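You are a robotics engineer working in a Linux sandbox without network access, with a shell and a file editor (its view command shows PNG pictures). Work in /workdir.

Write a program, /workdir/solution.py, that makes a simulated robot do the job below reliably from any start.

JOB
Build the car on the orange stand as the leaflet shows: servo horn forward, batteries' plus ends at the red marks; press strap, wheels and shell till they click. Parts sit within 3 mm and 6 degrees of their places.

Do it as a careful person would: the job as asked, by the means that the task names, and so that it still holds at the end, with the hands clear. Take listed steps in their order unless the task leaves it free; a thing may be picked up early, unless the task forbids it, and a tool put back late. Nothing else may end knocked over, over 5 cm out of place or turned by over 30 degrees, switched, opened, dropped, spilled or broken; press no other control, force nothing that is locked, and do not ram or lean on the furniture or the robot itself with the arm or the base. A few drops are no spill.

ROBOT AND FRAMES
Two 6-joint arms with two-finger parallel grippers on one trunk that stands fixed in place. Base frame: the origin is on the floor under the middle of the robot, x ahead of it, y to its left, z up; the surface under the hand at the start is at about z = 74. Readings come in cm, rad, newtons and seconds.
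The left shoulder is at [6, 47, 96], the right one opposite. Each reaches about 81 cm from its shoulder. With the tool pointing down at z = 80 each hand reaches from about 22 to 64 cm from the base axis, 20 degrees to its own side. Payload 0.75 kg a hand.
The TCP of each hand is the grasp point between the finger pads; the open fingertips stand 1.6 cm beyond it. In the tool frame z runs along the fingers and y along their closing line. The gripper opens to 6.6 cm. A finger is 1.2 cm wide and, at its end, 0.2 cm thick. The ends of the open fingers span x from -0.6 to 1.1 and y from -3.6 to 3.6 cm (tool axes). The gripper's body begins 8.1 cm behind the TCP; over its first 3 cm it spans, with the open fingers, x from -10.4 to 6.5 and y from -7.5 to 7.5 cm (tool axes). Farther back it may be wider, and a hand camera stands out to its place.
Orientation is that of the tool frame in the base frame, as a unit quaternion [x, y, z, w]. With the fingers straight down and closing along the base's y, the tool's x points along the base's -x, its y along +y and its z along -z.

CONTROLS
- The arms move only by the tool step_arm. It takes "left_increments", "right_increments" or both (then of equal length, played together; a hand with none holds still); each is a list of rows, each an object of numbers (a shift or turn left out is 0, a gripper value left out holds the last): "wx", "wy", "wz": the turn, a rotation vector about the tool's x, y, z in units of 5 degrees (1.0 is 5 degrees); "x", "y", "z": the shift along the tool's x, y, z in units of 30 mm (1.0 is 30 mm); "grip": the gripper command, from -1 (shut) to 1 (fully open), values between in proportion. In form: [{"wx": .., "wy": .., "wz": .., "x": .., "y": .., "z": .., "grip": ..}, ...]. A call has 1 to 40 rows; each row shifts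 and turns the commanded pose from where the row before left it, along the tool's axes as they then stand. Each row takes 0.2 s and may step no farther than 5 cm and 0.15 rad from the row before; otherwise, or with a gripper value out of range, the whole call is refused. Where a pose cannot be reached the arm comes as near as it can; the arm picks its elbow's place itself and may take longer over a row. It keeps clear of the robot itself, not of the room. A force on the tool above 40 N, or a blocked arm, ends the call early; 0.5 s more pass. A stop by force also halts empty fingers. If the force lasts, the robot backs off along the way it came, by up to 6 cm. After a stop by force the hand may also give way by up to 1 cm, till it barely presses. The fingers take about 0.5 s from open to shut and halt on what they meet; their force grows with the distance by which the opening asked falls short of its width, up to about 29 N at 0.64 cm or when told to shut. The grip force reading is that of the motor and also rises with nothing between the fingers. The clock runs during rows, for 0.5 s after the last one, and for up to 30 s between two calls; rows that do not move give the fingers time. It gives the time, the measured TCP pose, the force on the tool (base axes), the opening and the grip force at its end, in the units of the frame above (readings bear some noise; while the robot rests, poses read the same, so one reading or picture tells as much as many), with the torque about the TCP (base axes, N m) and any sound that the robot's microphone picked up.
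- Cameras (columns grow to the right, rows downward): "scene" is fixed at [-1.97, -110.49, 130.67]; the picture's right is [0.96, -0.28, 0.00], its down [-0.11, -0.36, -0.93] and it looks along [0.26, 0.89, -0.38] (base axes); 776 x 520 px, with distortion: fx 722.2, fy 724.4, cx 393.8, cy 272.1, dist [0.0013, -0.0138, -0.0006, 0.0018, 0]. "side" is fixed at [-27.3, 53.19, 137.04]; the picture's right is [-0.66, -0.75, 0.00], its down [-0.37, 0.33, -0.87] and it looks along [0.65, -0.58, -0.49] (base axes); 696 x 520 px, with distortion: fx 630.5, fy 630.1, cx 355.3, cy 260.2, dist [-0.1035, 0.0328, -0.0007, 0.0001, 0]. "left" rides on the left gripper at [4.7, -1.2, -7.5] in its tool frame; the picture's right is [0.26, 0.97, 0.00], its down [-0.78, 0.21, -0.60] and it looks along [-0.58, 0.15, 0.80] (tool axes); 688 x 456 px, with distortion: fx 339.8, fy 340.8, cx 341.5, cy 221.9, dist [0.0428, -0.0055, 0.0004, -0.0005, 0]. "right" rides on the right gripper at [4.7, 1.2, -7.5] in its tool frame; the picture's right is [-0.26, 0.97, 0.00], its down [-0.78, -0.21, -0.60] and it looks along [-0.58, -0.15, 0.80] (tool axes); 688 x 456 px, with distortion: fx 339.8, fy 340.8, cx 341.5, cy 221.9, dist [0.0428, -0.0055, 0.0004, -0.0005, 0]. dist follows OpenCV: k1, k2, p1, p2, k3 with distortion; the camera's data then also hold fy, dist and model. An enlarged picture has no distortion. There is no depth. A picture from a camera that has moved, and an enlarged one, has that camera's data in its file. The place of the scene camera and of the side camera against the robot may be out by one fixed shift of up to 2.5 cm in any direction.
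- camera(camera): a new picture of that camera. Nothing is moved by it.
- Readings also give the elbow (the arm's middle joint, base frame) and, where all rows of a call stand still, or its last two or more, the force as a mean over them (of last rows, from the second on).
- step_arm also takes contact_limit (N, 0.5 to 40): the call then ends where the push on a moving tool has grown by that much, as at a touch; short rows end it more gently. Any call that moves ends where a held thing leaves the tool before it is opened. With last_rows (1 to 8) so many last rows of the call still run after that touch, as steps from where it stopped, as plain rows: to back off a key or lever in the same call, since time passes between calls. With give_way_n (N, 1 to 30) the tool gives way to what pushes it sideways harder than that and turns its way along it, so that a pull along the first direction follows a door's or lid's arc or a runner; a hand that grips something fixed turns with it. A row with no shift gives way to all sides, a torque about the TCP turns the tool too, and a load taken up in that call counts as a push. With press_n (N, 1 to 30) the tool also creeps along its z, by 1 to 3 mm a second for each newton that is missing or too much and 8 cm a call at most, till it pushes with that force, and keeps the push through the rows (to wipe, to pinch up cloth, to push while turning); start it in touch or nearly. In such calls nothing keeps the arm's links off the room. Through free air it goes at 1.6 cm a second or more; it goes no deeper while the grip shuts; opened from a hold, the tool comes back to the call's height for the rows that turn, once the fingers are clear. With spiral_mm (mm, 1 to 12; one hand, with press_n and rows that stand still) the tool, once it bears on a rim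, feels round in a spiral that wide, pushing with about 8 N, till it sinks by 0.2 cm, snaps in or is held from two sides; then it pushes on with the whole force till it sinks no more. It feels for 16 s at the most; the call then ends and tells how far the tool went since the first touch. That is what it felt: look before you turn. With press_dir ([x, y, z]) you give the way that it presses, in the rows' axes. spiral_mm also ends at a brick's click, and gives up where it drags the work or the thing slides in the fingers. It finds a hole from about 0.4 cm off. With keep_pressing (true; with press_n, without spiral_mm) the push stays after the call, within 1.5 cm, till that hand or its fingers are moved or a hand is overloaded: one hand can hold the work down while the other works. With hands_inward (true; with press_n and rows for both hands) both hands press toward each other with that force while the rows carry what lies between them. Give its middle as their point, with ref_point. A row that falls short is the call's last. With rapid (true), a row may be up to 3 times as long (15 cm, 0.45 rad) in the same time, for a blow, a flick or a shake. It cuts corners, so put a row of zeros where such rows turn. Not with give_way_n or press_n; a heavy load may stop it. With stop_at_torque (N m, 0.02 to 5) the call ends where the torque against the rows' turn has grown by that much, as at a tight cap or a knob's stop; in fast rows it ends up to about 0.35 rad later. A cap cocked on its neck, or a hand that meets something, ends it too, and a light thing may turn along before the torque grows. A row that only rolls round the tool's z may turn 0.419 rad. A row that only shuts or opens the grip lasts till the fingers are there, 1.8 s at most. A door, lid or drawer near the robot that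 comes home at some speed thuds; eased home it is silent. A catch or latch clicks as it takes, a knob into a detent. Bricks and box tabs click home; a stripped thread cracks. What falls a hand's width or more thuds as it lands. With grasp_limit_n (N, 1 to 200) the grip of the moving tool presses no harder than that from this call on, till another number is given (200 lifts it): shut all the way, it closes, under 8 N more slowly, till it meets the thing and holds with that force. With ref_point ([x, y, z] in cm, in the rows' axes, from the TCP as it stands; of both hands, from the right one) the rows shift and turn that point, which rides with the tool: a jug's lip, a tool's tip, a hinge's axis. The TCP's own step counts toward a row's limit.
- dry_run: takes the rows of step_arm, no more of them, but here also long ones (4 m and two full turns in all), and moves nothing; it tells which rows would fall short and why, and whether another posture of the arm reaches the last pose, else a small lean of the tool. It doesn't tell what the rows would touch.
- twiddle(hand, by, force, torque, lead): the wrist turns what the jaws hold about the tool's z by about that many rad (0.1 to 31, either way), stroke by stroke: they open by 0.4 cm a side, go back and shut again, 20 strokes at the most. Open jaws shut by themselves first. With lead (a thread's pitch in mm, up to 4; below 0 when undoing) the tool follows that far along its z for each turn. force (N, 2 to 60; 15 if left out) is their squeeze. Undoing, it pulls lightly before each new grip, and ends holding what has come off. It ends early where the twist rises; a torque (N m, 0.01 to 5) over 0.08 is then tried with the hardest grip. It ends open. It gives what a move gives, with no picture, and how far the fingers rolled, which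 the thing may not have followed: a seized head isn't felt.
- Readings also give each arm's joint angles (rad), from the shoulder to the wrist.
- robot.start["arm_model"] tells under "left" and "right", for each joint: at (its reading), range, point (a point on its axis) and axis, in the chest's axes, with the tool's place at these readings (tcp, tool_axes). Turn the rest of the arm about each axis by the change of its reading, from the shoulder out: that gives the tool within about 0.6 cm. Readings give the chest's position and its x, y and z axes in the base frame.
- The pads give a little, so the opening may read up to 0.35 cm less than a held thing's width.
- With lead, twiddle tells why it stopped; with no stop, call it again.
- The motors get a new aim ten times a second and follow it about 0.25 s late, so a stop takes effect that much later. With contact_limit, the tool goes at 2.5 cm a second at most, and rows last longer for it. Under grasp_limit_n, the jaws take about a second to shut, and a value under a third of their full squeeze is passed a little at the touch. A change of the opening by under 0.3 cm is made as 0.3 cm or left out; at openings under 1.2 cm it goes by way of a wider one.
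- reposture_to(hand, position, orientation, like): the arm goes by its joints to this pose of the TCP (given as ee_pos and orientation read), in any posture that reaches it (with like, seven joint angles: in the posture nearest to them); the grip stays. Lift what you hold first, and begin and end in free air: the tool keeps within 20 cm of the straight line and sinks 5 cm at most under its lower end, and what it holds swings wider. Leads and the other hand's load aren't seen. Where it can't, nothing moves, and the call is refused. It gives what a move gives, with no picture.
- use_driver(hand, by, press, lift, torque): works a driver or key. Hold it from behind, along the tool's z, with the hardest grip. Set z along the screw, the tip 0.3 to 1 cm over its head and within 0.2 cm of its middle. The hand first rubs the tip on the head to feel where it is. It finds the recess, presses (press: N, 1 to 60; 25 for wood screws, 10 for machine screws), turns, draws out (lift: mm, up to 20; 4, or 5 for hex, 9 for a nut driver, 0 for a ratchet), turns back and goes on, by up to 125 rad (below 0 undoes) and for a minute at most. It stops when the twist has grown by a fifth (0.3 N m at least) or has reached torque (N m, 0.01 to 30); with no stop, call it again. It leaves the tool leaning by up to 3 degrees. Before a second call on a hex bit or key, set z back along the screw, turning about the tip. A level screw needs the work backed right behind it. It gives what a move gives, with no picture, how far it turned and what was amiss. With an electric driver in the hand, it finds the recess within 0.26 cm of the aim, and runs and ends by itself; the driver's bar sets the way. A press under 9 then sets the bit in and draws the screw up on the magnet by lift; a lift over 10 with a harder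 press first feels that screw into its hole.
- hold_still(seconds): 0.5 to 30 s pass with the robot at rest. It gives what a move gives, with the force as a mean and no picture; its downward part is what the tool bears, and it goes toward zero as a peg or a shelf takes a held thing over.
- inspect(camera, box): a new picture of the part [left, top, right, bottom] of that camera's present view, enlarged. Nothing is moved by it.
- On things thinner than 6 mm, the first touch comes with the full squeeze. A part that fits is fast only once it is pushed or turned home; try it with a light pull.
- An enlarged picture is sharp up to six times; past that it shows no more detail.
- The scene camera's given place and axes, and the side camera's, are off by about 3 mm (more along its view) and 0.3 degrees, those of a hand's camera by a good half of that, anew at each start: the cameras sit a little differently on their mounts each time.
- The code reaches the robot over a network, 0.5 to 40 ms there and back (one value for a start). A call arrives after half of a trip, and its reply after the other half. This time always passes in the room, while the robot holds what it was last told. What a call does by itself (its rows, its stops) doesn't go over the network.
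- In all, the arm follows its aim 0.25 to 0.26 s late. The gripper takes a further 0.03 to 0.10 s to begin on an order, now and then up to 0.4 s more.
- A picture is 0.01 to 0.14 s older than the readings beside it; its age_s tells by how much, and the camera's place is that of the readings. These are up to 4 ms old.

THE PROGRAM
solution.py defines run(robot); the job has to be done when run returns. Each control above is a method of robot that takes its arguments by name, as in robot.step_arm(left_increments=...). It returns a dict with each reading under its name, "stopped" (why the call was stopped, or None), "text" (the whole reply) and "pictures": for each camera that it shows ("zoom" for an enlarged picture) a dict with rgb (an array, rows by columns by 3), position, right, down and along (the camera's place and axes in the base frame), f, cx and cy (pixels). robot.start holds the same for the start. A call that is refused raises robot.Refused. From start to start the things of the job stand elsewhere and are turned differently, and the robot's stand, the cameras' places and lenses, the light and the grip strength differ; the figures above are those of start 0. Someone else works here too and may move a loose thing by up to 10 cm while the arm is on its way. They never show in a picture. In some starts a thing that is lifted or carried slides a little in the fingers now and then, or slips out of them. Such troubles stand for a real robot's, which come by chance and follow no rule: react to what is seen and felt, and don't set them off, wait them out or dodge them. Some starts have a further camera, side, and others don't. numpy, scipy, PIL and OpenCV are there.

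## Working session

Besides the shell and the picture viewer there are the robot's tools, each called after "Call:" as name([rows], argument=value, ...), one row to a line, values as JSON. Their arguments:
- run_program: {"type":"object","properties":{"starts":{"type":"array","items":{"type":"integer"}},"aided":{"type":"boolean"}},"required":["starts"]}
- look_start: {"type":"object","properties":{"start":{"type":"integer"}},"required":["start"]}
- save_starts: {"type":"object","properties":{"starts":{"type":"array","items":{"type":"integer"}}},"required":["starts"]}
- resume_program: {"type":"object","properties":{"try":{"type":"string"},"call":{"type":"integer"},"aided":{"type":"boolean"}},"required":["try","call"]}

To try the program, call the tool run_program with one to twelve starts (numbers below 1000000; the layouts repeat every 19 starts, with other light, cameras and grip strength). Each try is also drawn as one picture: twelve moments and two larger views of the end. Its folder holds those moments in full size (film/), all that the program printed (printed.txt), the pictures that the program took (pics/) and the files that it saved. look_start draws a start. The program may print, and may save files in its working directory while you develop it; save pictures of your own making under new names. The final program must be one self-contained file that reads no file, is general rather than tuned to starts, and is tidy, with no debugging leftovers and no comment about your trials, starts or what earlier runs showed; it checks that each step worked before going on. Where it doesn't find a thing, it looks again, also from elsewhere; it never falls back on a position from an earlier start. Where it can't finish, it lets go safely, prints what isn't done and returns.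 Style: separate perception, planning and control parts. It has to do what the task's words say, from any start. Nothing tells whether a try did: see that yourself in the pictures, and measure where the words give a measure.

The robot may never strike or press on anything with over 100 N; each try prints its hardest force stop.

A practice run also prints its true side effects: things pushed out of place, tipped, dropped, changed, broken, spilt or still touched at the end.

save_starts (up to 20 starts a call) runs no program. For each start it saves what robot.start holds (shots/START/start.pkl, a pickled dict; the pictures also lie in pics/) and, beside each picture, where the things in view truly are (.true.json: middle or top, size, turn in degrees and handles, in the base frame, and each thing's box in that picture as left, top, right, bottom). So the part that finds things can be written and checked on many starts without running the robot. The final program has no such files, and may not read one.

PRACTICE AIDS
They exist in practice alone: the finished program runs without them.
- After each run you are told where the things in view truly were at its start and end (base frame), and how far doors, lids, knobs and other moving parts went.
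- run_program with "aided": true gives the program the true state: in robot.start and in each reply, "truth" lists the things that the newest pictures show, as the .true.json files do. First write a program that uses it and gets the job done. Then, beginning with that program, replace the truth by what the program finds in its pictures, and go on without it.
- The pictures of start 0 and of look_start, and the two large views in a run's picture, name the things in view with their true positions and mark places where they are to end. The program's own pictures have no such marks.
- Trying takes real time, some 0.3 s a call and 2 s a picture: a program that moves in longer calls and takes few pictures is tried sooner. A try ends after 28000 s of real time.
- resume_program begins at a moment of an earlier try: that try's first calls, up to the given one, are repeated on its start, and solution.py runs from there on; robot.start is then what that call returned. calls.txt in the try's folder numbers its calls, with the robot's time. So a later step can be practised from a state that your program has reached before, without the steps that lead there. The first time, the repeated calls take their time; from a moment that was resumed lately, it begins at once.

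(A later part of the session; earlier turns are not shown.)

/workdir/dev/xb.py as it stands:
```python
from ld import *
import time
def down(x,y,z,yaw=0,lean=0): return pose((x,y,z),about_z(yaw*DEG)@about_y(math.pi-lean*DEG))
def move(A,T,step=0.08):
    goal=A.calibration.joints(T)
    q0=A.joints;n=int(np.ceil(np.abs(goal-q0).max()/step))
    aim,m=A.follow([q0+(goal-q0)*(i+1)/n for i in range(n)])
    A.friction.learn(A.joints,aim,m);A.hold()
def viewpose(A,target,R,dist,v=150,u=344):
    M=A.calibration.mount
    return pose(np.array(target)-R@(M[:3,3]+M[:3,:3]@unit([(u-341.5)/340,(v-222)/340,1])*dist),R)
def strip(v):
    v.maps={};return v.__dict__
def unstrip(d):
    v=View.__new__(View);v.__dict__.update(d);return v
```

```bash
cd /workdir; cat src/35_plan.py src/50_arm.py
```

```text
# ======================================================================================
# Planning: room for the hand, grips and routes
# ======================================================================================

SNUG = 0.3
RELAY_COST = 2.5


def ring(xs, ys, z, across, along):
    """Points round a rectangle."""
    grid = np.stack(np.meshgrid(np.linspace(*xs, across), np.linspace(*ys, along), [z], indexing="ij"), -1)[:, :, 0]
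    return np.vstack([grid[0], grid[-1], grid[1:-1, 0], grid[1:-1, -1]])


FINGER_POINTS = np.vstack(
    [ring((-0.495 - 0.36 * up, 0.495 + 0.195 * up), (0.1 * up, 0.15 + 0.45 * up), -up, 5, 2)
     for up in (0, 0.2, 0.45, 0.75, 1.1, 1.6, 2.3, 3.1)]
    + [ring((-2.9, 2.7), (0.4, 2.5), -up, 3, 2) for up in (4.5, 6.5, 8.5)])
BODY_POINTS = np.vstack(
    [ring((-3.5, 3.5), (-7.5, 7.5), -up, 4, 8) for up in (9.7, 13, 17)]
    + [ring((2.8, 7.2), (-3.4, 3.4), -up, 3, 4) for up in (7.8, 10, 12.5)]
    + [ring((-10.8, -4), (-3, 3), -up, 4, 4) for up in (10.5, 14, 18)]
    + [ring((-4.5, 4.5), (-4.5, 4.5), -up, 4, 4) for up in (21, 25)])


def hand_points(opening):
    finger = FINGER_POINTS + opening / 2 * Y
    return np.vstack([finger, finger * (1, -1, 1), BODY_POINTS])


def room(points, margins, obstacles):
    """By how much the points keep their margins from the table and the obstacles."""
    margins = np.broadcast_to(margins, points.shape[:-1]).ravel()
    points = points.reshape(-1, 3)
    least = (points[:, 2] - TABLE_Z - margins).min()
    for shape, frame in obstacles:
        local = carry(inverse(frame), points)
        near = ((local > shape.low - 2.5) & (local < shape.high + 2.5)).all(1)
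        if near.any():
            least = min(least, (shape.depth(local[near]) - margins[near]).min())
    return least


def hand_room(tool, opening, obstacles):
    points = hand_points(opening)
    return room(carry(tool, points), 0.02 + 0.01 * np.minimum(-points[:, 2], 10) ** 2, obstacles)


def strain(arm, tool):
    """How awkward a pose is for the arm; infinite beyond its safe reach."""
    joints = arm.calibration.joints(tool) if tool[2, 2] < -0.55 else None
    if joints is None:
        return np.inf
    low, high = arm.linkage.limits.T
    bend = joints[2] - arm.linkage.crook
    if (joints < low + 0.08).any() or (joints > high - 0.08).any() or bend < 0.3 or joints[4] < 0.25:
        return np.inf
    lean = math.acos(min(1.0, -tool[2, 2]))
    return (lean / (15 * DEG)) ** 2 + 12 * max(0.0, 0.75 - bend) ** 2 / 0.45 + 0.1 * abs(joints[5])


class Placing:
    """The ways for an arm to hold a part at one pose; `entry` is the way that the part leaves it."""

    def __init__(self, arm, kind, frame, obstacles, spare, entry=Z, lead=2.0):
        self.arm, self.kind, self.obstacles, self.spare = arm, kind, obstacles, spare
        self.frames = frame @ kind.twins
        self.exit = lead * np.asarray(entry)
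        self.known = {}

    def best(self, grip):
        """The cost and the part's pose, of all its twins, that suit this grip best."""
        if grip not in self.known:
            self.known[grip] = np.inf, None
            tools = self.frames @ grip.frame
            upright = [k for k in np.argsort(tools[:, 2, 2])[:12] if tools[k, 2, 2] < -0.55]
            costs = [max(strain(self.arm, tools[k]), strain(self.arm, shifted(tools[k], self.exit))) for k in upright]
            for cost, k in sorted(zip(costs, upright)):
                if cost < np.inf and self.fits(tools[k], grip.width):
                    self.known[grip] = cost, self.frames[k]
                    break
        return self.known[grip]

    def ease(self):
        """The least cost of any grip."""
        return min(grip.cost + self.best(grip)[0] for grip in self.kind.grips)

    def fits(self, tool, width):
        return all(hand_room(frame, opening, self.obstacles) > 0 for frame, opening in
                   ((tool, width), (tool, width + self.spare), (shifted(tool, self.exit / 2), width)))


def best_grip(kind, first, second):
    """The grip that serves both placings at the least cost, with that cost; the grip is None if none does."""
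    best = np.inf, None
    for grip in sorted(kind.grips, key=lambda g: g.cost):
        if grip.cost < best[0] and grip.cost + second.best(grip)[0] < best[0]:
            cost = grip.cost + second.best(grip)[0] + 0.5 * first.best(grip)[0]
            if cost < best[0]:
                best = cost, grip
    return best


def between(start, end, step=0.07):
    count = max(1, math.ceil(np.abs(end - start).max() / step))
    return [start + (end - start) * (k + 1) / count for k in range(count)]


def straight(arm, start, end, spacing=1.0):
    """Postures along the straight line between two tool poses; None where it leaves the arm's reach."""
    step = difference(end, start)
    count = max(1, math.ceil(np.linalg.norm(step[:3]) / spacing))
    path = [arm.calibration.joints(nudged(start, step * (k + 1) / count)) for k in range(count)]
    return None if any(joints is None for joints in path) else path


def raised(arm, tool, height, retreat):
    """The posture for a tool pose lifted to a height and drawn towards the shoulder, farther if its reach needs it."""
    inward = unit((arm.linkage.root[:3, 3] - tool[:3, 3]) * (1, 1, 0))
    for extra in np.arange(0, 12, 0.5):
        joints = arm.calibration.joints(shifted(tool, max(0, height - tool[2, 3]) * Z + (retreat + extra) * inward))
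        if joints is not None and joints[2] - arm.linkage.crook > 0.25:
            return joints
    return None


def route(arm, start, goal, points, obstacles):
    """Postures from one tool pose to another that keep the points clear. It climbs no more than it has to."""
    ends = [arm.calibration.joints(start), arm.calibration.joints(goal)]
    margins = np.clip(0.7 - 0.08 * points[:, 2], 0.7, 1.5)
    best = -np.inf, None
    for height, retreat in ((0, 0), (80, 0), (83, 0), (85, 0), (87, 0), (85, 4), (90, 0), (90, 6), (94, 10), (100, 14)):
        stops = [ends[0], raised(arm, start, height, retreat), raised(arm, goal, height, retreat), ends[1]]
        if any(joints is None for joints in stops):
            continue
        path = [joints for a, b in zip(stops, stops[1:]) if np.abs(a - b).max() > 1e-3 for joints in between(a, b)]
        tools = [arm.calibration.tool(joints) for joints in path]
        care = [np.clip(min(np.abs(difference(tool, end)).max() for end in (start, goal)) / 3 - 0.1, -0.1, 1) for tool in tools]
        clear = room(np.array([carry(tool, points) for tool in tools]), np.outer(care, margins), obstacles) if path else 1
        if clear > 0:
            return path
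        best = max(best, (clear, path), key=lambda pair: pair[0])
    return best[1] if best[0] > -0.4 else None


def raised_pose(arm, tool, rise):
    joints = raised(arm, tool, tool[2, 3] + rise, 0)
    return shifted(tool, rise * Z) if joints is None else arm.calibration.tool(joints)


def widest_opening(tool, grip, obstacles):
    """An opening at which the fingers are well clear both of the part and of what is round it."""
    spares = (spare for spare in (1.8, 1.3, 0.9, 0.6) if hand_room(tool, grip.width + spare + 0.2, obstacles) > 0)
    return min(FULL_OPENING, grip.width + next(spares, SNUG))


def pointing_down(position, yaw=0.0, lean=0.0):
    return pose(position, about_z(yaw) @ about_y(math.pi - lean))


def vantage(arm, spot, obstacles):
    """A tool pose from which the camera sees the spot ahead of the fingers; None if the arm has none."""
    mount = arm.calibration.mount
    sight = mount[:3, :3] @ unit((0, -0.4, 1))
    options = []
    for distance, lean, yaw in itertools.product((28, 32, 24), (0, 12, 24, 36, 48), (0, -25, -50, 25)):
        tool = pointing_down(spot, arm.sign * yaw * DEG, lean * DEG) @ pose(-mount[:3, 3] - distance * sight)
        options.append((strain(arm, tool) + abs(yaw) / 25 + abs(distance - 28) / 4, tool))
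    for cost, tool in sorted(options, key=lambda option: option[0]):
        if cost < np.inf and tool[2, 3] > TABLE_Z + 12 and room(carry(tool, hand_points(FULL_OPENING)), 3.0, obstacles) > 0:
            return tool
    return None


class Move:
    """One arm takes a part from `source` to `target` (poses of the part) with one grip; `step` is None for the mat."""

    def __init__(self, part, first, second, step=None, surcharge=0.0):
        cost, self.grip = best_grip(part.kind, first, second)
        self.arm, self.part, self.step, self.cost = first.arm, part, step, cost + surcharge
        self.mishaps = 0
        if self.grip is not None:
            self.source, self.target = first.best(self.grip)[1], second.best(self.grip)[1]


def lying(arm, part, scene, frame=None):
    frame = part.frame if frame is None else frame
    return Placing(arm, part.kind, frame, scene.obstacles(part), SNUG if scene.on_chassis(frame[:3, 3]) else 0.8)


def stopovers(scene, part, rest, arms):
    """Poses at which the part can lie on the bare mat, the handiest for these arms first."""
    corners = carry(rest, part.kind.shape.corners)
    low, high = corners.min(0) - 1.5, corners.max(0) + 1.5
    footprint = np.array([(x, y, 0) for x in np.linspace(low[0], high[0], 15) for y in np.linspace(low[1], high[1], 9)])
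    spots = scene.cells[::4, ::4][scene.bare[::4, ::4]]
    stretch = sum(np.maximum(np.linalg.norm((spots - arm.linkage.root[:3, 3])[:, :2], axis=1) - 46, 0) ** 2 for arm in arms)
    stretch += 0.02 * np.linalg.norm(spots - part.middle, axis=1) ** 2
    for spot in spots[np.argsort(stretch)]:
        for yaw in np.arange(0, 360, 30) * DEG:
            if scene.is_bare(carry(flat_pose(*spot, yaw), footprint), part):
                yield flat_pose(*spot, yaw) @ rest


def plan_relay(scene, part, source, seat):
    """The best move to the mat from where the seat can be reached or, failing that, the part is more nearly upright."""
    kind, best = part.kind, None
    for rest in kind.rests:
        headway = 50 + kind.tilt(rest) if kind.tilt(rest) < kind.tilt(part.frame) - 0.3 else np.inf
        for count, frame in enumerate(itertools.islice(stopovers(scene, part, rest, (source.arm, seat.arm)), 240)):
            if best is not None and count >= 72:
                break
            onward = RELAY_COST + min(best_grip(kind, lying(seat.arm, part, scene, frame), seat)[0], headway)
            if onward < (np.inf if best is None else best.cost):
                move = Move(part, source, lying(source.arm, part, scene, frame), surcharge=onward)
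                if move.cost < (np.inf if best is None else best.cost):
                    best = move
        if best is not None or kind.tilt(part.frame) < 0.3:
            break
    return best


def plan_move(scene, step, arms, active):
    """The next move for a step: to the seat if one grip serves well, otherwise to a better place on the mat."""
    kind = step.kind
    strays = [part for part in scene.loose(kind) if scene.on_chassis(part.middle)][:1]
    seat, entry = shifted(scene.stand @ step.seat, kind.drop * Z), scene.stand[:3, :3] @ step.entry
    seats = {arm: Placing(arm, kind, seat, scene.obstacles(*strays), SNUG, entry, kind.lead) for arm in arms}
    sources = [(part, lying(arm, part, scene)) for arm in arms for part in strays or scene.loose(kind)]
    moves = [Move(part, source, seats[source.arm], step, 0.5 * (source.arm is not active)) for part, source in sources]
    if moves and min(move.cost for move in moves) > RELAY_COST + 2:
        part, source = min(sources, key=lambda pair: pair[1].ease())
        moves.append(plan_relay(scene, part, source, min(seats.values(), key=Placing.ease)))
    return min((move for move in moves if move is not None and move.cost < np.inf), key=lambda move: move.cost, default=None)


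# ======================================================================================
# Control: one arm
# ======================================================================================

STILL = {"x": 0.0}


def grip_row(width):
    return {"grip": float(np.clip(2 * width / FULL_OPENING - 1, -1, 1))}


class Setback(Exception):
    """Something did not go as planned; the step can be tried again."""


class Interrupted(Setback):
    """A move ended early."""


class Friction:
    """Each joint rests within a band round its aim; the band's middle and width are learnt as it moves."""
    PRIOR = DEG * np.array([[0, 0, 0.13, 0], [0, 1.7, 0.5, 0.85], [0, 0.35, 0.15, 0.22],
                            [0, 0, 0.12, 0], [0, 0, 0.12, 0], [0, 0, 0.12, 0]])
    SPREADS = DEG * np.array([[0.02, 0.01, 0.1, 0.01], [0.3, 0.6, 0.2, 0.4], [0.15, 0.25, 0.1, 0.15],
                              [0.05, 0.1, 0.1, 0.05], [0.05, 0.1, 0.1, 0.05], [0.02, 0.01, 0.1, 0.01]])

    def __init__(self, linkage):
        self.linkage = linkage
        self.values = self.PRIOR.copy()
        self.covariances = np.array([np.diag(s ** 2) for s in self.SPREADS])

    def terms(self, joints, drive):
        loads = self.linkage.loads(joints)
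        return np.c_[np.ones(6), loads, -drive, -drive * np.abs(loads)]

    def aim(self, joints, drive):
        """The aim that leaves the joints here when they move with this sign (0 holds them)."""
        return joints - (self.terms(joints, drive) * self.values).sum(1)

    def learn(self, joints, aim, moved):
        drive = np.sign(moved)
        surprise = self.aim(joints, drive) - aim
        for joint, terms in enumerate(self.terms(joints, drive)):
            if abs(moved[joint]) > 0.3 * DEG and abs(surprise[joint]) < 1.5 * DEG:
                spread = self.covariances[joint] @ terms
                gain = spread / (terms @ spread + (0.2 * DEG) ** 2)
                self.values[joint] += gain * surprise[joint]
                self.covariances[joint] += np.diag(0.001 * self.SPREADS[joint] ** 2) - np.outer(gain, spread)


class Arm:
    LEAST_SLIP = DEG * np.array([0, 0.35, 0.35, 0.6, 0.7, 0.5])
    STIFFNESS = np.array([180, 270, 250, 55, 70, 30])

    def __init__(self, robot, side):
        start = robot.start
        self.robot, self.side = robot, side
        self.sign = 1 if side == "left" else -1
        chest = pose(start["chest position"], Rotation.from_matrix(np.transpose(start["chest axes"])).as_matrix())
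        self.linkage = Linkage(start["arm_model"][side], chest)
        self.friction = Friction(self.linkage)
        self.heard = ""
        self.read(start)
        self.aim = self.reading
        seat = inverse(self.reading) @ View(start["pictures"][side]).stated
        self.calibration = Calibration(self.linkage, seat, inverse(FINGERTIPS) @ seat)

    def read(self, reply):
        self.reply = reply
        self.reading = pose(reply[self.side + "_ee_pos"], Rotation.from_quat(reply[self.side + "_orientation"]).as_matrix())
        self.joints = self.linkage.joints(self.reading)
        self.opening = reply[self.side + "_grip_width"]

    @property
    def tool(self):
        return self.calibration.tool(self.joints)

    @property
    def clicked(self):
        return "snap" in self.heard or "click" in self.heard

    def rows_to(self, aim, pace=3.0):
        """Rows that take the commanded pose to this aim, at `pace` cm a row at most. They are rounded as the robot
        rounds them, so that the commanded pose stays known."""
        start, rows = self.aim, []
        step = difference(self.linkage.tool(aim), start)
        count = max(1, math.ceil(max(np.linalg.norm(step[:3]) / pace, np.linalg.norm(step[3:]) / min(0.14, 0.1 * pace))))
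        for k in range(count):
            local = inverse(self.aim) @ nudged(start, step * (k + 1) / count)
            shift, twist = local[:3, 3].round(2), turn_vector(local[:3, :3]).round(4)
            rows.append(dict(zip(("x", "y", "z", "wx", "wy", "wz"), np.r_[shift / 3, twist / (5 * DEG)].tolist())))
            self.aim = self.aim @ pose(shift, turn(twist))
        return rows

    def play(self, rows):
        for first in range(0, len(rows), 40):
            self.read(self.robot.step_arm(**{self.side + "_increments": rows[first:first + 40]}))
            self.heard += str(self.reply.get("heard", ""))
            TRACE.append((self.side, rows[first:first + 40], {}, {k: v for k, v in self.reply.items() if k not in ("pictures", "truth")}, self.aim, self.tool))  #D
            if self.reply["stopped"]:
                self.aim = self.reading
                raise Interrupted(self.reply["stopped"])

    def follow(self, path, pace=2.5, opening=None):
        """Moves through a list of postures, leading each joint by its friction, and rests at the last."""
        rows, last = [], self.joints
        for joints in path:
            moved, last = joints - last, joints
            aim = self.friction.aim(joints, np.clip(moved / (0.1 * DEG), -1, 1))
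            rows += self.rows_to(aim, pace)
        if rows:
            if opening is not None:
                rows[0].update(grip_row(opening))
            self.play(rows + [STILL] * 3 + self.rows_to(self.friction.aim(last, np.zeros(6))))
            self.friction.learn(self.joints, aim, moved)

    def hold(self):
        self.play(self.rows_to(self.friction.aim(self.joints, np.zeros(6))))

    def sync(self):
        """Sets the aim outright, which is needed wherever the robot may have changed it."""
        self.aim = self.linkage.tool(self.friction.aim(self.joints, np.zeros(6)))
        self.read(self.robot.reposture_to(hand=self.side, position=self.aim[:3, 3].tolist(),
                                          orientation=Rotation.from_matrix(self.aim[:3, :3]).as_quat().tolist()))

    def stroke(self, goal, pace=0.35):
        """A short straight move. Joints slip in jerks, so those with little to do stay stuck and the rest make up for them."""
        joints = self.calibration.joints(goal)
        if joints is None:
            raise Setback("the hand cannot reach")
        weights = np.r_[[1 / 0.02] * 3, [1 / (0.6 * DEG)] * 3]
        motion = self.calibration.motion(joints) * weights[:, None]
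        stuck = np.abs(joints - self.joints) < self.LEAST_SLIP
        left_out = motion[:, stuck] @ (joints - self.joints)[stuck]
        joints[stuck] = self.joints[stuck]
        joints[~stuck] += np.linalg.lstsq(motion[:, ~stuck], left_out, rcond=None)[0]
        drive = np.clip((joints - self.joints) / (0.03 * DEG), -1, 1)
        self.play(self.rows_to(self.friction.aim(self.joints, drive)) + self.rows_to(self.friction.aim(joints, drive), pace) + [STILL] * 2)
        return difference(goal, self.tool)[:3]

    def push(self, force):
        """Bears on what the tool touches with this force, by aiming each joint beyond it."""
        levers = self.calibration.motion(self.joints)[:3].T
        drive = np.clip(1.3 * levers @ unit(force) / np.maximum(np.linalg.norm(levers, axis=1), 3), -1, 1) ** 3
        aim = self.friction.aim(self.joints, drive) + levers @ force / 100 / self.STIFFNESS
        self.play(self.rows_to(aim, 1.0) + [STILL] * 3)

    def slide(self, goal, opening=None):
        path = straight(self, self.tool, goal)
        if path is None:
            raise Setback("the hand cannot reach")
        self.follow(path, 1.0, opening)

    def set_opening(self, width):
        self.play([grip_row(width)])

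    def holds(self, grip):
        return -0.45 < self.opening - grip.width < 0.3

    def look(self, *spots):
        """The hand camera's picture, then an enlarged one of each set of world points."""
        joints = self.joints
        views = [View(self.robot.camera(camera=self.side)["pictures"][self.side], self.calibration.camera(joints))]
        seen = camera_from_grid(views[0], views[0].frame)
        if seen is not None:
            expected = self.calibration.expected(joints, seen)
            seen[:2, 3] = expected + wrap(seen[:2, 3] - expected, GRID)
            self.calibration.learn(joints, seen)
            views[0].frame = seen
        views[0].mat = mat_colour(views[0])
        views[0].hand = [(Shape(finger_solids(self.opening), -0.08), views[0].frame @ inverse(self.calibration.mount))]
        return views + [self.zoom(views[0], points) for points in spots]

    def zoom(self, wide, points):
        view = View(self.robot.inspect(camera=self.side, box=wide.box_round(points))["pictures"]["zoom"], wide.frame)
        view.mat, view.hand = wide.mat, wide.hand
        return view


class Approach:
    """Strokes towards a tool pose from the side `back`. Each allows for how far the free ones before it missed."""

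    def __init__(self, arm, goal, back):
        self.arm, self.goal, self.back = arm, goal, back
        self.misses = []

    @property
    def error(self):
        return difference(self.arm.tool, self.goal)[:3]

    def stroke(self, start, end, aside=0.0):
        """Strokes between two distances from the goal, and returns how far it missed its aim."""
        offset = aside + sum(self.misses) / (len(self.misses) + 0.5)
        self.arm.stroke(shifted(self.goal, start * self.back + offset), 1.0)
        return self.arm.stroke(shifted(self.goal, end * self.back + offset))

    def rehearse(self, end):
        miss = self.stroke(end + 1.1, end)
        if np.abs(miss).max() < 0.5:
            self.misses.append(miss)

    def settle(self, tolerance):
        """Goes all the way, again and again until it ends within the tolerance (in the tool's axes)."""
        self.rehearse(1.2)
        for _ in range(7):
            self.rehearse(0.0)
            note("    settle", self.error @ self.goal[:3, :3])  #D
            if (np.abs(self.error @ self.goal[:3, :3]) < tolerance).all():
                break
        self.arm.hold()
```

```bash
cd /workdir; cat src/60_job.py; cat dev/x1.py dev/ld.py dev/k.py
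```

```text
class Hands:
    """Both arms. One works while the other is parked."""

    def __init__(self, robot, scene):
        self.arms = self.right, self.left = Arm(robot, "right"), Arm(robot, "left")
        self.scene = scene
        self.active = None

    def use(self, arm):
        if self.active is not arm:
            if self.active is not None:
                self.park()
                arm.read(self.active.reply)
            self.active = arm
            arm.sync()

    def park(self):
        self.travel(self.active, pointing_down((30, self.active.sign * 46, TABLE_Z + 23)))

    def travel(self, arm, goal, load=None, opening=None):
        """Goes to a tool pose round everything known; `load` is the part in the hand."""
        self.use(arm)
        points = hand_points(max(arm.opening, opening or 0))
        if load is not None:
            points = np.vstack([points, carry(load.held, load.kind.shape.corners[::3])])
        path = route(arm, arm.tool, goal, points, self.scene.obstacles(load))
        if path is None:
            raise Setback("there is no clear way for the hand")
        arm.follow(path, opening=opening)

    def look_at(self, arm, spot):
        """A view of the spot from some way off; None if the arm cannot get one."""
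        tool = vantage(arm, np.asarray(spot, float), self.scene.obstacles())
        if tool is None:
            return None
        self.travel(arm, tool, opening=FULL_OPENING)
        return arm.look()[0]


# ======================================================================================
# Control: looking about
# ======================================================================================

class Scout:
    """Takes the hand cameras to where they can fill in the scene."""
    ROUND = (-4, 14), (4, 30), (-4, -16), (3, -12), (-12, -4), (-12, 22), (8, 14), (8, 40), (-4, -32), (-10, 38), (10, -30)
    NEARBY = (0, 0), (-4, 7), (-4, -7), (7, 0)

    def __init__(self, hands):
        self.hands, self.scene = hands, hands.scene

    def survey(self):
        hands, scene = self.hands, self.scene
        for arm in hands.arms:
            arm.sync()
        for arm in hands.arms:
            arm.look()
            arm.follow(between(arm.joints, arm.calibration.joints(pointing_down((33, arm.sign * 34, TABLE_Z + 24)))))
            self.measure_fingers(arm)
        hands.active = hands.left
        views = self.find_stand(hands.right) + self.find_stand(hands.left)
        scene.fixtures.append((LEAFLET, find_leaflet(views, scene.stand)))
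        note("leaflet", (inverse(scene.stand) @ scene.fixtures[-1][1])[:2, 3], yaw_of(scene.fixtures[-1][1]) / DEG)  #D
        for view in views[::-1]:
            scene.note_mat(view)
            scene.note_racks(view)
        self.search(KINDS)

    @staticmethod
    def measure_fingers(arm):
        tips = [carry(arm.tool, list(itertools.product((-1.4, 1.1), sided(side, 3, 4.2), (-1.8, 0.4)))) for side in (-1, 1)]
        zooms = arm.look(*tips)[1:]
        for view in zooms:
            view.frame, view.hand = arm.calibration.mount, []
        mount, score = find_fingers(zooms, arm.opening)
        note("fingers", arm.side, difference(mount, arm.calibration.mount)[:3], score)  #D
        if score > 0.5:
            arm.calibration.mount = mount

    def find_stand(self, arm):
        """Finds the stand or, if the other arm has, makes this arm's count of the grid's squares agree with it."""
        views, scene = [], self.scene
        spot = None if scene.stand is None else scene.stand[:3, 3]
        for y in (-16, -29, -4, 8, 21):
            if spot is None:
                self.hands.travel(arm, pointing_down((34, y, TABLE_Z + 24), lean=8 * DEG))
                views += arm.look()
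                spot = next(iter(blobs(views[-1], "orange", TABLE_Z + 0.5, (6, 200), [])), None)
        for ahead, aside in ((-2, 5), (-2, 12), (-5, 0), (1, 8), (-5, 16)) if spot is not None else ():
            scene.fixtures.append((LEAFLET_ZONE, pose((*spot[:2], TABLE_Z))))
            wide = self.hands.look_at(arm, (spot[0] + ahead, spot[1] + arm.sign * aside, TABLE_Z + 3))
            scene.fixtures.pop()
            spots = [] if wide is None else blobs(wide, "orange", TABLE_Z + 0.5, (3, 200), [])
            if not spots:
                continue
            views.append(wide)
            spot = np.mean([other for other in spots if np.linalg.norm(other - spots[0]) < 12], axis=0)
            rough = recognise([wide], STAND, np.r_[spot[:2], TABLE_Z], [pose(CHASSIS_HEIGHT * Z)], [], finalists=4).frame
            prior = stiffness((1, 1, 0.03), np.array([0.1, 0.1, 3]) * DEG)
            seen = Sighting([arm.zoom(wide, carry(rough, STAND.corners))], STAND, rough, prior, [], 0.2)
            note("stand", arm.side, seen)  #D
            if seen.beats(0.55, 0.5, 0.5):
                scene.stand = seen.frame if scene.stand is None else scene.stand
                shift = GRID * np.round((scene.stand - seen.frame)[:3, 3] / GRID)
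                arm.calibration.origin += shift
                for view in views:
                    view.frame = shifted(view.frame, shift)
                    view.hand = [(shape, shifted(frame, shift)) for shape, frame in view.hand]
                return views
        raise Setback("the stand is not to be seen")

    def identify(self, arm, wide, kind, spot, known=None):
        middle = spot if known is not None else self.scene.floor(spot) + Z
        reach = 1.5 * kind.shape.radius * np.array([1, 1, 0.5])
        return self.scene.identify(arm.zoom(wide, middle + reach * np.vstack([np.eye(3), -np.eye(3)])), kind, spot, known)

    def notice(self, arm, wide, kinds):
        """Adds to the scene the parts of these kinds that a view shows."""
        scene = self.scene
        scene.note_mat(wide)
        scene.note_racks(wide)
        for kind in kinds:
            ready = kind not in (BATTERIES, WHEELS) or scene.has_racks(kind)
            for spot in scene.spots(wide, kind)[:6] if ready and scene.missing(kind) else ():
                if scene.missing(kind) and not hidden(wide, spot[None], scene.shapes(), 0.3)[0]:
                    scene.parts += filter(None, [self.identify(arm, wide, kind, spot)])

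    def search(self, kinds, hint=None):
        """Looks from place to place, first round the hint, until all parts of these kinds are found."""
        hands, scene = self.hands, self.scene
        places = [] if hint is None else [(np.r_[hint[:2] + offset, TABLE_Z], hands.active) for offset in self.NEARBY]
        for place in self.ROUND:
            spot = carry(scene.stand, (*place, -CHASSIS_HEIGHT))
            places.append((spot, hands.left if spot[1] > -3 else hands.right))
        for spot, arm in places:
            if not any(scene.missing(kind) for kind in kinds):
                return
            wide = hands.look_at(arm, spot)
            note(" search", [kind.name for kind in kinds if scene.missing(kind)], spot[:2], arm.side, wide is not None)  #D
            if wide is not None:
                KEEP.append(("search", "motor", wide, pose(spot)))  #D
                self.notice(arm, wide, kinds)

    def check_source(self, move):
        """Looks at the part from just above it. True if it lies about where the move expects it."""
        part = move.part
        found = self.identify(move.arm, move.arm.look()[0], part.kind, part.middle, part)
        if found is None:
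            return None
        part.frame, part.propped = found.frame, found.propped
        source = part.kind.twin_near(part.frame, move.source)
        change, move.source = difference(source, move.source), source
        return np.linalg.norm(change[:3]) < 1.0 and np.linalg.norm(change[3:]) < 12 * DEG

    @staticmethod
    def check_hold(arm, part):
        """Measures how the part lies in the hand, and returns the views."""
        wide = arm.look()[0]
        tool = wide.frame @ inverse(arm.calibration.mount)
        zoom = arm.zoom(wide, carry(tool @ part.held, 1.5 * part.kind.shape.corners))
        seen = find_held(zoom, part, tool)
        KEEP.append(("hold", part.kind.name, zoom, seen.frame, tool @ part.held))  #D
        change = difference(inverse(tool) @ seen.frame, part.held); note("  hold", change[:3], change[3:] / DEG, seen.edges, seen.colours, seen.visible)  #D
        if seen.edges < 0.5:
            raise Setback(f"the {part.kind.name} is not to be seen in the hand")
        part.held, part.frame = inverse(tool) @ seen.frame, seen.frame
        return [wide, zoom]

    def check_seat(self, arm, part, step, wide):
        """Whether a part sits in its seat; None if it is not to be seen there."""
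        scene = self.scene
        zoom = arm.zoom(wide, carry(part.frame, 1.5 * part.kind.shape.corners))
        stand = scene.note_stand([wide, zoom])
        seat = part.kind.twin_near(stand @ step.seat, part.frame)
        seen = scene.find_near(zoom, part, seat)
        error = difference(seen.frame, seat)
        KEEP.append(("seat", part.kind.name, zoom, seen.frame))  #D
        note("  seated", error[:3], error[3:] / DEG, seen.edges, seen.colours, seen.visible)  #D
        if not seen.beats(0.55, 0.3, 0.3):
            return None
        part.frame = seen.frame
        return bool(np.linalg.norm(error[:3]) < 0.2 and np.linalg.norm(error[3:]) < 3.8 * DEG)


# ======================================================================================
# Control: the job
# ======================================================================================

class Lost(Setback):
    """A part is not where it was thought to be."""

    def __init__(self, part):
        super().__init__(f"the {part.kind.name} is not where it was")
        self.part = part


class Builder:
    ATTEMPTS = 12
    PUSHES = 8, 11, 14, 17, 20, 24, 28
    FEELERS = 0.08 * np.array([(0, 0), (0, 0), (1, 0), (-1, 0), (0, 1), (0, -1)])

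    def __init__(self, robot):
        self.scene = Scene()
        self.hands = Hands(robot, self.scene)
        self.scout = Scout(self.hands)
        self.move = None

    def undone(self):
        return [step for step in STEPS if not any(part.step is step for part in self.scene.parts)]

    def build(self):
        self.scout.survey()
        for step in STEPS[:-1]:
            self.complete(step)
        self.review()
        for step in self.undone():
            self.complete(step)

    def complete(self, step):
        setback = None
        for _ in range(self.ATTEMPTS):
            try:
                if setback is not None:
                    self.recover(setback)
                    setback = None
                if step not in self.undone():
                    return
                self.advance(step)
            except Setback as trouble:
                note("!!", type(trouble).__name__, trouble)  #D
                setback = trouble
        raise Setback(f"{step.title}: {setback or 'it does not sit right'}")

    def advance(self, step):
        """Makes one move towards a step, or goes on with the one that is under way."""
        if self.move is None:
            if not self.scene.loose(step.kind):
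                self.scout.search([step.kind])
            move = plan_move(self.scene, step, self.hands.arms, self.hands.active)
            if move is None:
                self.scene.parts = [part for part in self.scene.parts if part not in self.scene.loose(step.kind) or part.propped]
                raise Setback(f"no {step.kind.name} can be reached")
            note("##", step.title, move.arm.side, move.step is not None, "from", move.source[:3, 3], "to", move.target[:3, 3], "cost", move.cost, "call", len(TRACE))  #D
            self.pick(move)
        if self.move.step is None:
            self.set_down(self.move)
        else:
            self.fit(self.move)

    def recover(self, setback):
        """Gets the hand free after a setback. A part that is gone is sought; one that gives trouble twice goes back."""
        arm, move = self.hands.active, self.move
        arm.sync()
        lost = setback.part if isinstance(setback, Lost) else None
        if move is not None and arm.holds(move.grip):
            move.mishaps += 1
            if move.mishaps > 1:
                move.target, move.step = move.source, None
        elif move is not None:
            lost, self.move = move.part, None
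            lost.frame, lost.held = arm.tool @ lost.held, None
        arm.slide(raised_pose(arm, arm.tool, 2.5))
        if lost in self.scene.parts:
            self.scene.parts.remove(lost)
            self.scout.search([lost.kind], lost.middle)

    # ---- taking a part and putting it down

    def pick(self, move):
        arm, part, grip = move.arm, move.part, move.grip
        self.hands.travel(arm, move.source @ grip.frame @ pose(-3.5 * Z), opening=FULL_OPENING)
        there = self.scout.check_source(move)
        if there is None:
            raise Lost(part)
        if not there:
            raise Setback(f"the {part.kind.name} has moved")
        tool = move.source @ grip.frame
        opening = widest_opening(tool, grip, self.scene.obstacles(part))
        arm.slide(tool @ pose(-2.3 * Z), opening)
        Approach(arm, tool, -tool[:3, 2]).settle((0.15, min(0.15, (opening - grip.width) / 3), 0.1))
        arm.set_opening(0)
        note("  grasp", arm.opening, grip.width, "from", opening, arm.reply[arm.side + "_gripper_force"])  #D
        if not arm.holds(grip):
            arm.set_opening(opening)
            raise Setback(f"the fingers missed the {part.kind.name}")
        offset = difference(inverse(arm.tool) @ move.source, inverse(grip.frame)) * (1, 0, 1, 0, 1, 0)
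        part.held, self.move = nudged(inverse(grip.frame), offset), move
        arm.slide(raised_pose(arm, arm.tool, 2.2))

    def let_go(self, move):
        arm, part = move.arm, move.part
        part.frame, part.held, self.move = arm.tool @ part.held, None, None
        arm.set_opening(widest_opening(arm.tool, move.grip, self.scene.obstacles(part)))
        arm.slide(raised_pose(arm, arm.tool, 3.0))
        arm.set_opening(FULL_OPENING)

    def set_down(self, move):
        arm, part = move.arm, move.part
        self.hands.travel(arm, raised_pose(arm, move.target @ inverse(part.held), 2.3), part)
        self.scout.check_hold(arm, part)
        Approach(arm, move.target @ inverse(part.held), Z).settle(0.2)
        part.propped = part.propped and move.target is move.source
        self.let_go(move)

    # ---- fitting a part

    def fit(self, move):
        arm, part, step, kind = move.arm, move.part, move.step, move.part.kind
        entry = self.scene.stand[:3, :3] @ step.entry
        hover = shifted(move.target @ inverse(part.held), (kind.lead + 0.45) * entry)
        self.hands.travel(arm, raised_pose(arm, hover, 1.5), part)
        for _ in range(3):
            arm.slide(shifted(move.target @ inverse(part.held), (kind.lead + 0.45) * entry))
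            stand = self.scene.note_stand(self.scout.check_hold(arm, part))
            move.target = kind.twin_near(shifted(stand @ step.seat, kind.drop * Z), move.target)
            goal = move.target @ inverse(part.held)
            note("  room", hand_room(goal, move.grip.width, self.scene.obstacles(part)))  #D
            if hand_room(goal, move.grip.width, self.scene.obstacles(part)) < -0.2:
                break
            if self.insert(move, Approach(arm, goal, entry)):
                part.propped, part.step = True, step if kind.clicks else None
                self.let_go(move)
                return self.confirm(arm, part, step)
        move.mishaps += 1
        raise Setback(f"the {kind.name} does not go in")

    def insert(self, move, approach):
        """Pecks at the seat until the part is in its mouth, and takes it home. False if it would not go."""
        arm, kind, entry = move.arm, move.part.kind, approach.back
        heel = move.target[:3, :3] @ kind.heel
        sideways = np.array([self.scene.stand[:3, 0], np.cross(entry, self.scene.stand[:3, 0])])
        arm.heard = ""
        approach.rehearse(kind.lead + 0.1)
        for feeler in self.FEELERS:
            approach.rehearse(kind.lead + 0.1)
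            approach.stroke(kind.lead + 1.2, kind.mouth / 2, feeler @ sideways - 0.1 * heel)
            note("    peck", approach.error, approach.misses[-2:])  #D
            arm.push(-4 * entry)
            note("    push", approach.error, arm.reply[arm.side + "_force"], arm.heard)  #D
            if approach.error @ entry > kind.mouth:
                continue
            if heel.any():
                arm.push(3 * heel - entry)
                note("    heel", approach.error)  #D
            if not kind.clicks or self.press_home(approach):
                arm.hold()
                return True
        approach.stroke(kind.lead + 1.2, kind.lead + 0.5)
        return False

    def press_home(self, approach):
        """Pushes harder and harder until the part clicks. If none is heard, a light pull tells whether it is fast."""
        arm, entry = approach.arm, approach.back
        try:
            for force in self.PUSHES:
                if not arm.clicked:
                    arm.push(-force * entry)
                    note("    press", force, approach.error, arm.reply[arm.side + "_force"], arm.heard)  #D
        except Interrupted as stop:
            note("    stop", stop)  #D
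            arm.sync()
        if arm.clicked:
            return True
        arm.hold()
        deepest = approach.error @ entry
        arm.stroke(shifted(arm.tool, 0.7 * entry))
        note("    pull", approach.error)  #D
        return approach.error @ entry < min(deepest, 0.15) + 0.15

    def confirm(self, arm, part, step):
        """Looks at the part that was just fitted. One that is not right stays loose, to be taken up again."""
        seated = self.scout.check_seat(arm, part, step, arm.look()[0])
        if seated is None:
            wide = self.hands.look_at(arm, part.middle)
            seated = None if wide is None else self.scout.check_seat(arm, part, step, wide)
        if seated or step.kind.clicks:
            part.step, part.frame = step, self.scene.stand @ step.seat
        elif seated is None:
            raise Lost(part)

    def review(self):
        """Before the shell covers them, checks once more the parts that merely lie in their seats."""
        arm = self.hands.active
        wide = self.hands.look_at(arm, self.scene.stand[:3, 3])
        for part in self.scene.parts if wide is not None else ():
            if part.kind in (SERVOS, BATTERIES) and self.scout.check_seat(arm, part, part.step, wide) is False:
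                part.step = None

    def withdraw(self):
        """Puts back whatever is in the hand, and gets the hands clear."""
        arm, move = self.hands.active, self.move
        if move is not None:
            move.target = move.source
            self.set_down(move)
        if arm is not None:
            self.hands.park()


def run(robot):
    builder = Builder(robot)
    for task in (builder.build, builder.withdraw):
        try:
            task()
        except (Setback, robot.Refused) as trouble:
            print("Stopped:", trouble)
    undone = [step.title for step in builder.undone()]
    print("Not done: " + ", ".join(undone) if undone else "The car is built.")
    return builder  #D
from xb import *
import traceback,ld,zlib
def dump(scene):
    def pack(v):
        d={**v.__dict__,'maps':{},'hand':[f for s,f in v.hand]};d['rgb']=cv2.imencode('.jpg',d['rgb'],[1,96])[1];return d
    pickle.dump(([(k[0],k[1],pack(k[2]),*k[3:]) for k in KEEP],TRACE,scene.stand,scene.bare),open('keep.pkl','wb'))
    open('log.txt','w').write('\n'.join(LOG)+'\n')
def run(robot):
    t=time.time();box=[]
    init=ld.Builder.__init__
    def wrapped(self,r): init(self,r);box.append(self)
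    ld.Builder.__init__=wrapped
    try: ld.run(robot)
    except Exception: note(traceback.format_exc());print(traceback.format_exc()[-300:])
    dump(box[0].scene)
    print('time',round(time.time()-t),'sim',box[0].hands.active.reply['t'],'moves',sum(l.startswith('##') for l in LOG),'setbacks',[l[3:50] for l in LOG if l.startswith('!!')][:6])
import glob,pickle,sys
_src=''.join(open(f).read() for f in sorted(glob.glob('/workdir/src/*.py')))
open('/tmp/sol_cur.py','w').write(_src)
exec(compile(_src,'/tmp/sol_cur.py','exec'))
np.set_printoptions(suppress=True,linewidth=220,precision=2)
from calib import *
from xb import unstrip
SH=dict(motor=MOTOR,strap=STRAP,servo=SERVO,battery=BATTERY,wheel=WHEEL,shell=SHELL)
def load(run):
    K,T,S,*B=pickle.load(open(glob.glob(f'/workdir/runs/{run}/keep.pkl')[0],'rb'));out=[];load.bare=B
    for k in K:
        v=unstrip(k[2]);v.fingers=v.hand;v.hand=[];v.rgb=cv2.imdecode(v.rgb,1) if v.rgb.ndim<3 else v.rgb;out.append((k[0],k[1],v,*k[3:]))
    return out,T,S
if __name__=='__main__':
    K,T,S=load(sys.argv[1]);sel=eval('K['+sys.argv[2]+']') if ':' in sys.argv[2] else [k for k in K if k[0] in sys.argv[2] and (len(sys.argv)<4 or k[1] in sys.argv[3])]
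    ims=[]
    for k in sel:
        im=draw(k[2],[(SH[k[1]],k[3])],gain=1.3);cv2.putText(im,f'{[id(x) for x in K].index(id(k))} {k[0]} {k[1]}',(5,25),0,0.9,(0,255,255),2);ims.append(im)
    c=2 if len(ims)<=4 else 3 if len(ims)<=9 else 4
    tile(ims,c,sc={2:.9,3:.7,4:.55}[c])
```

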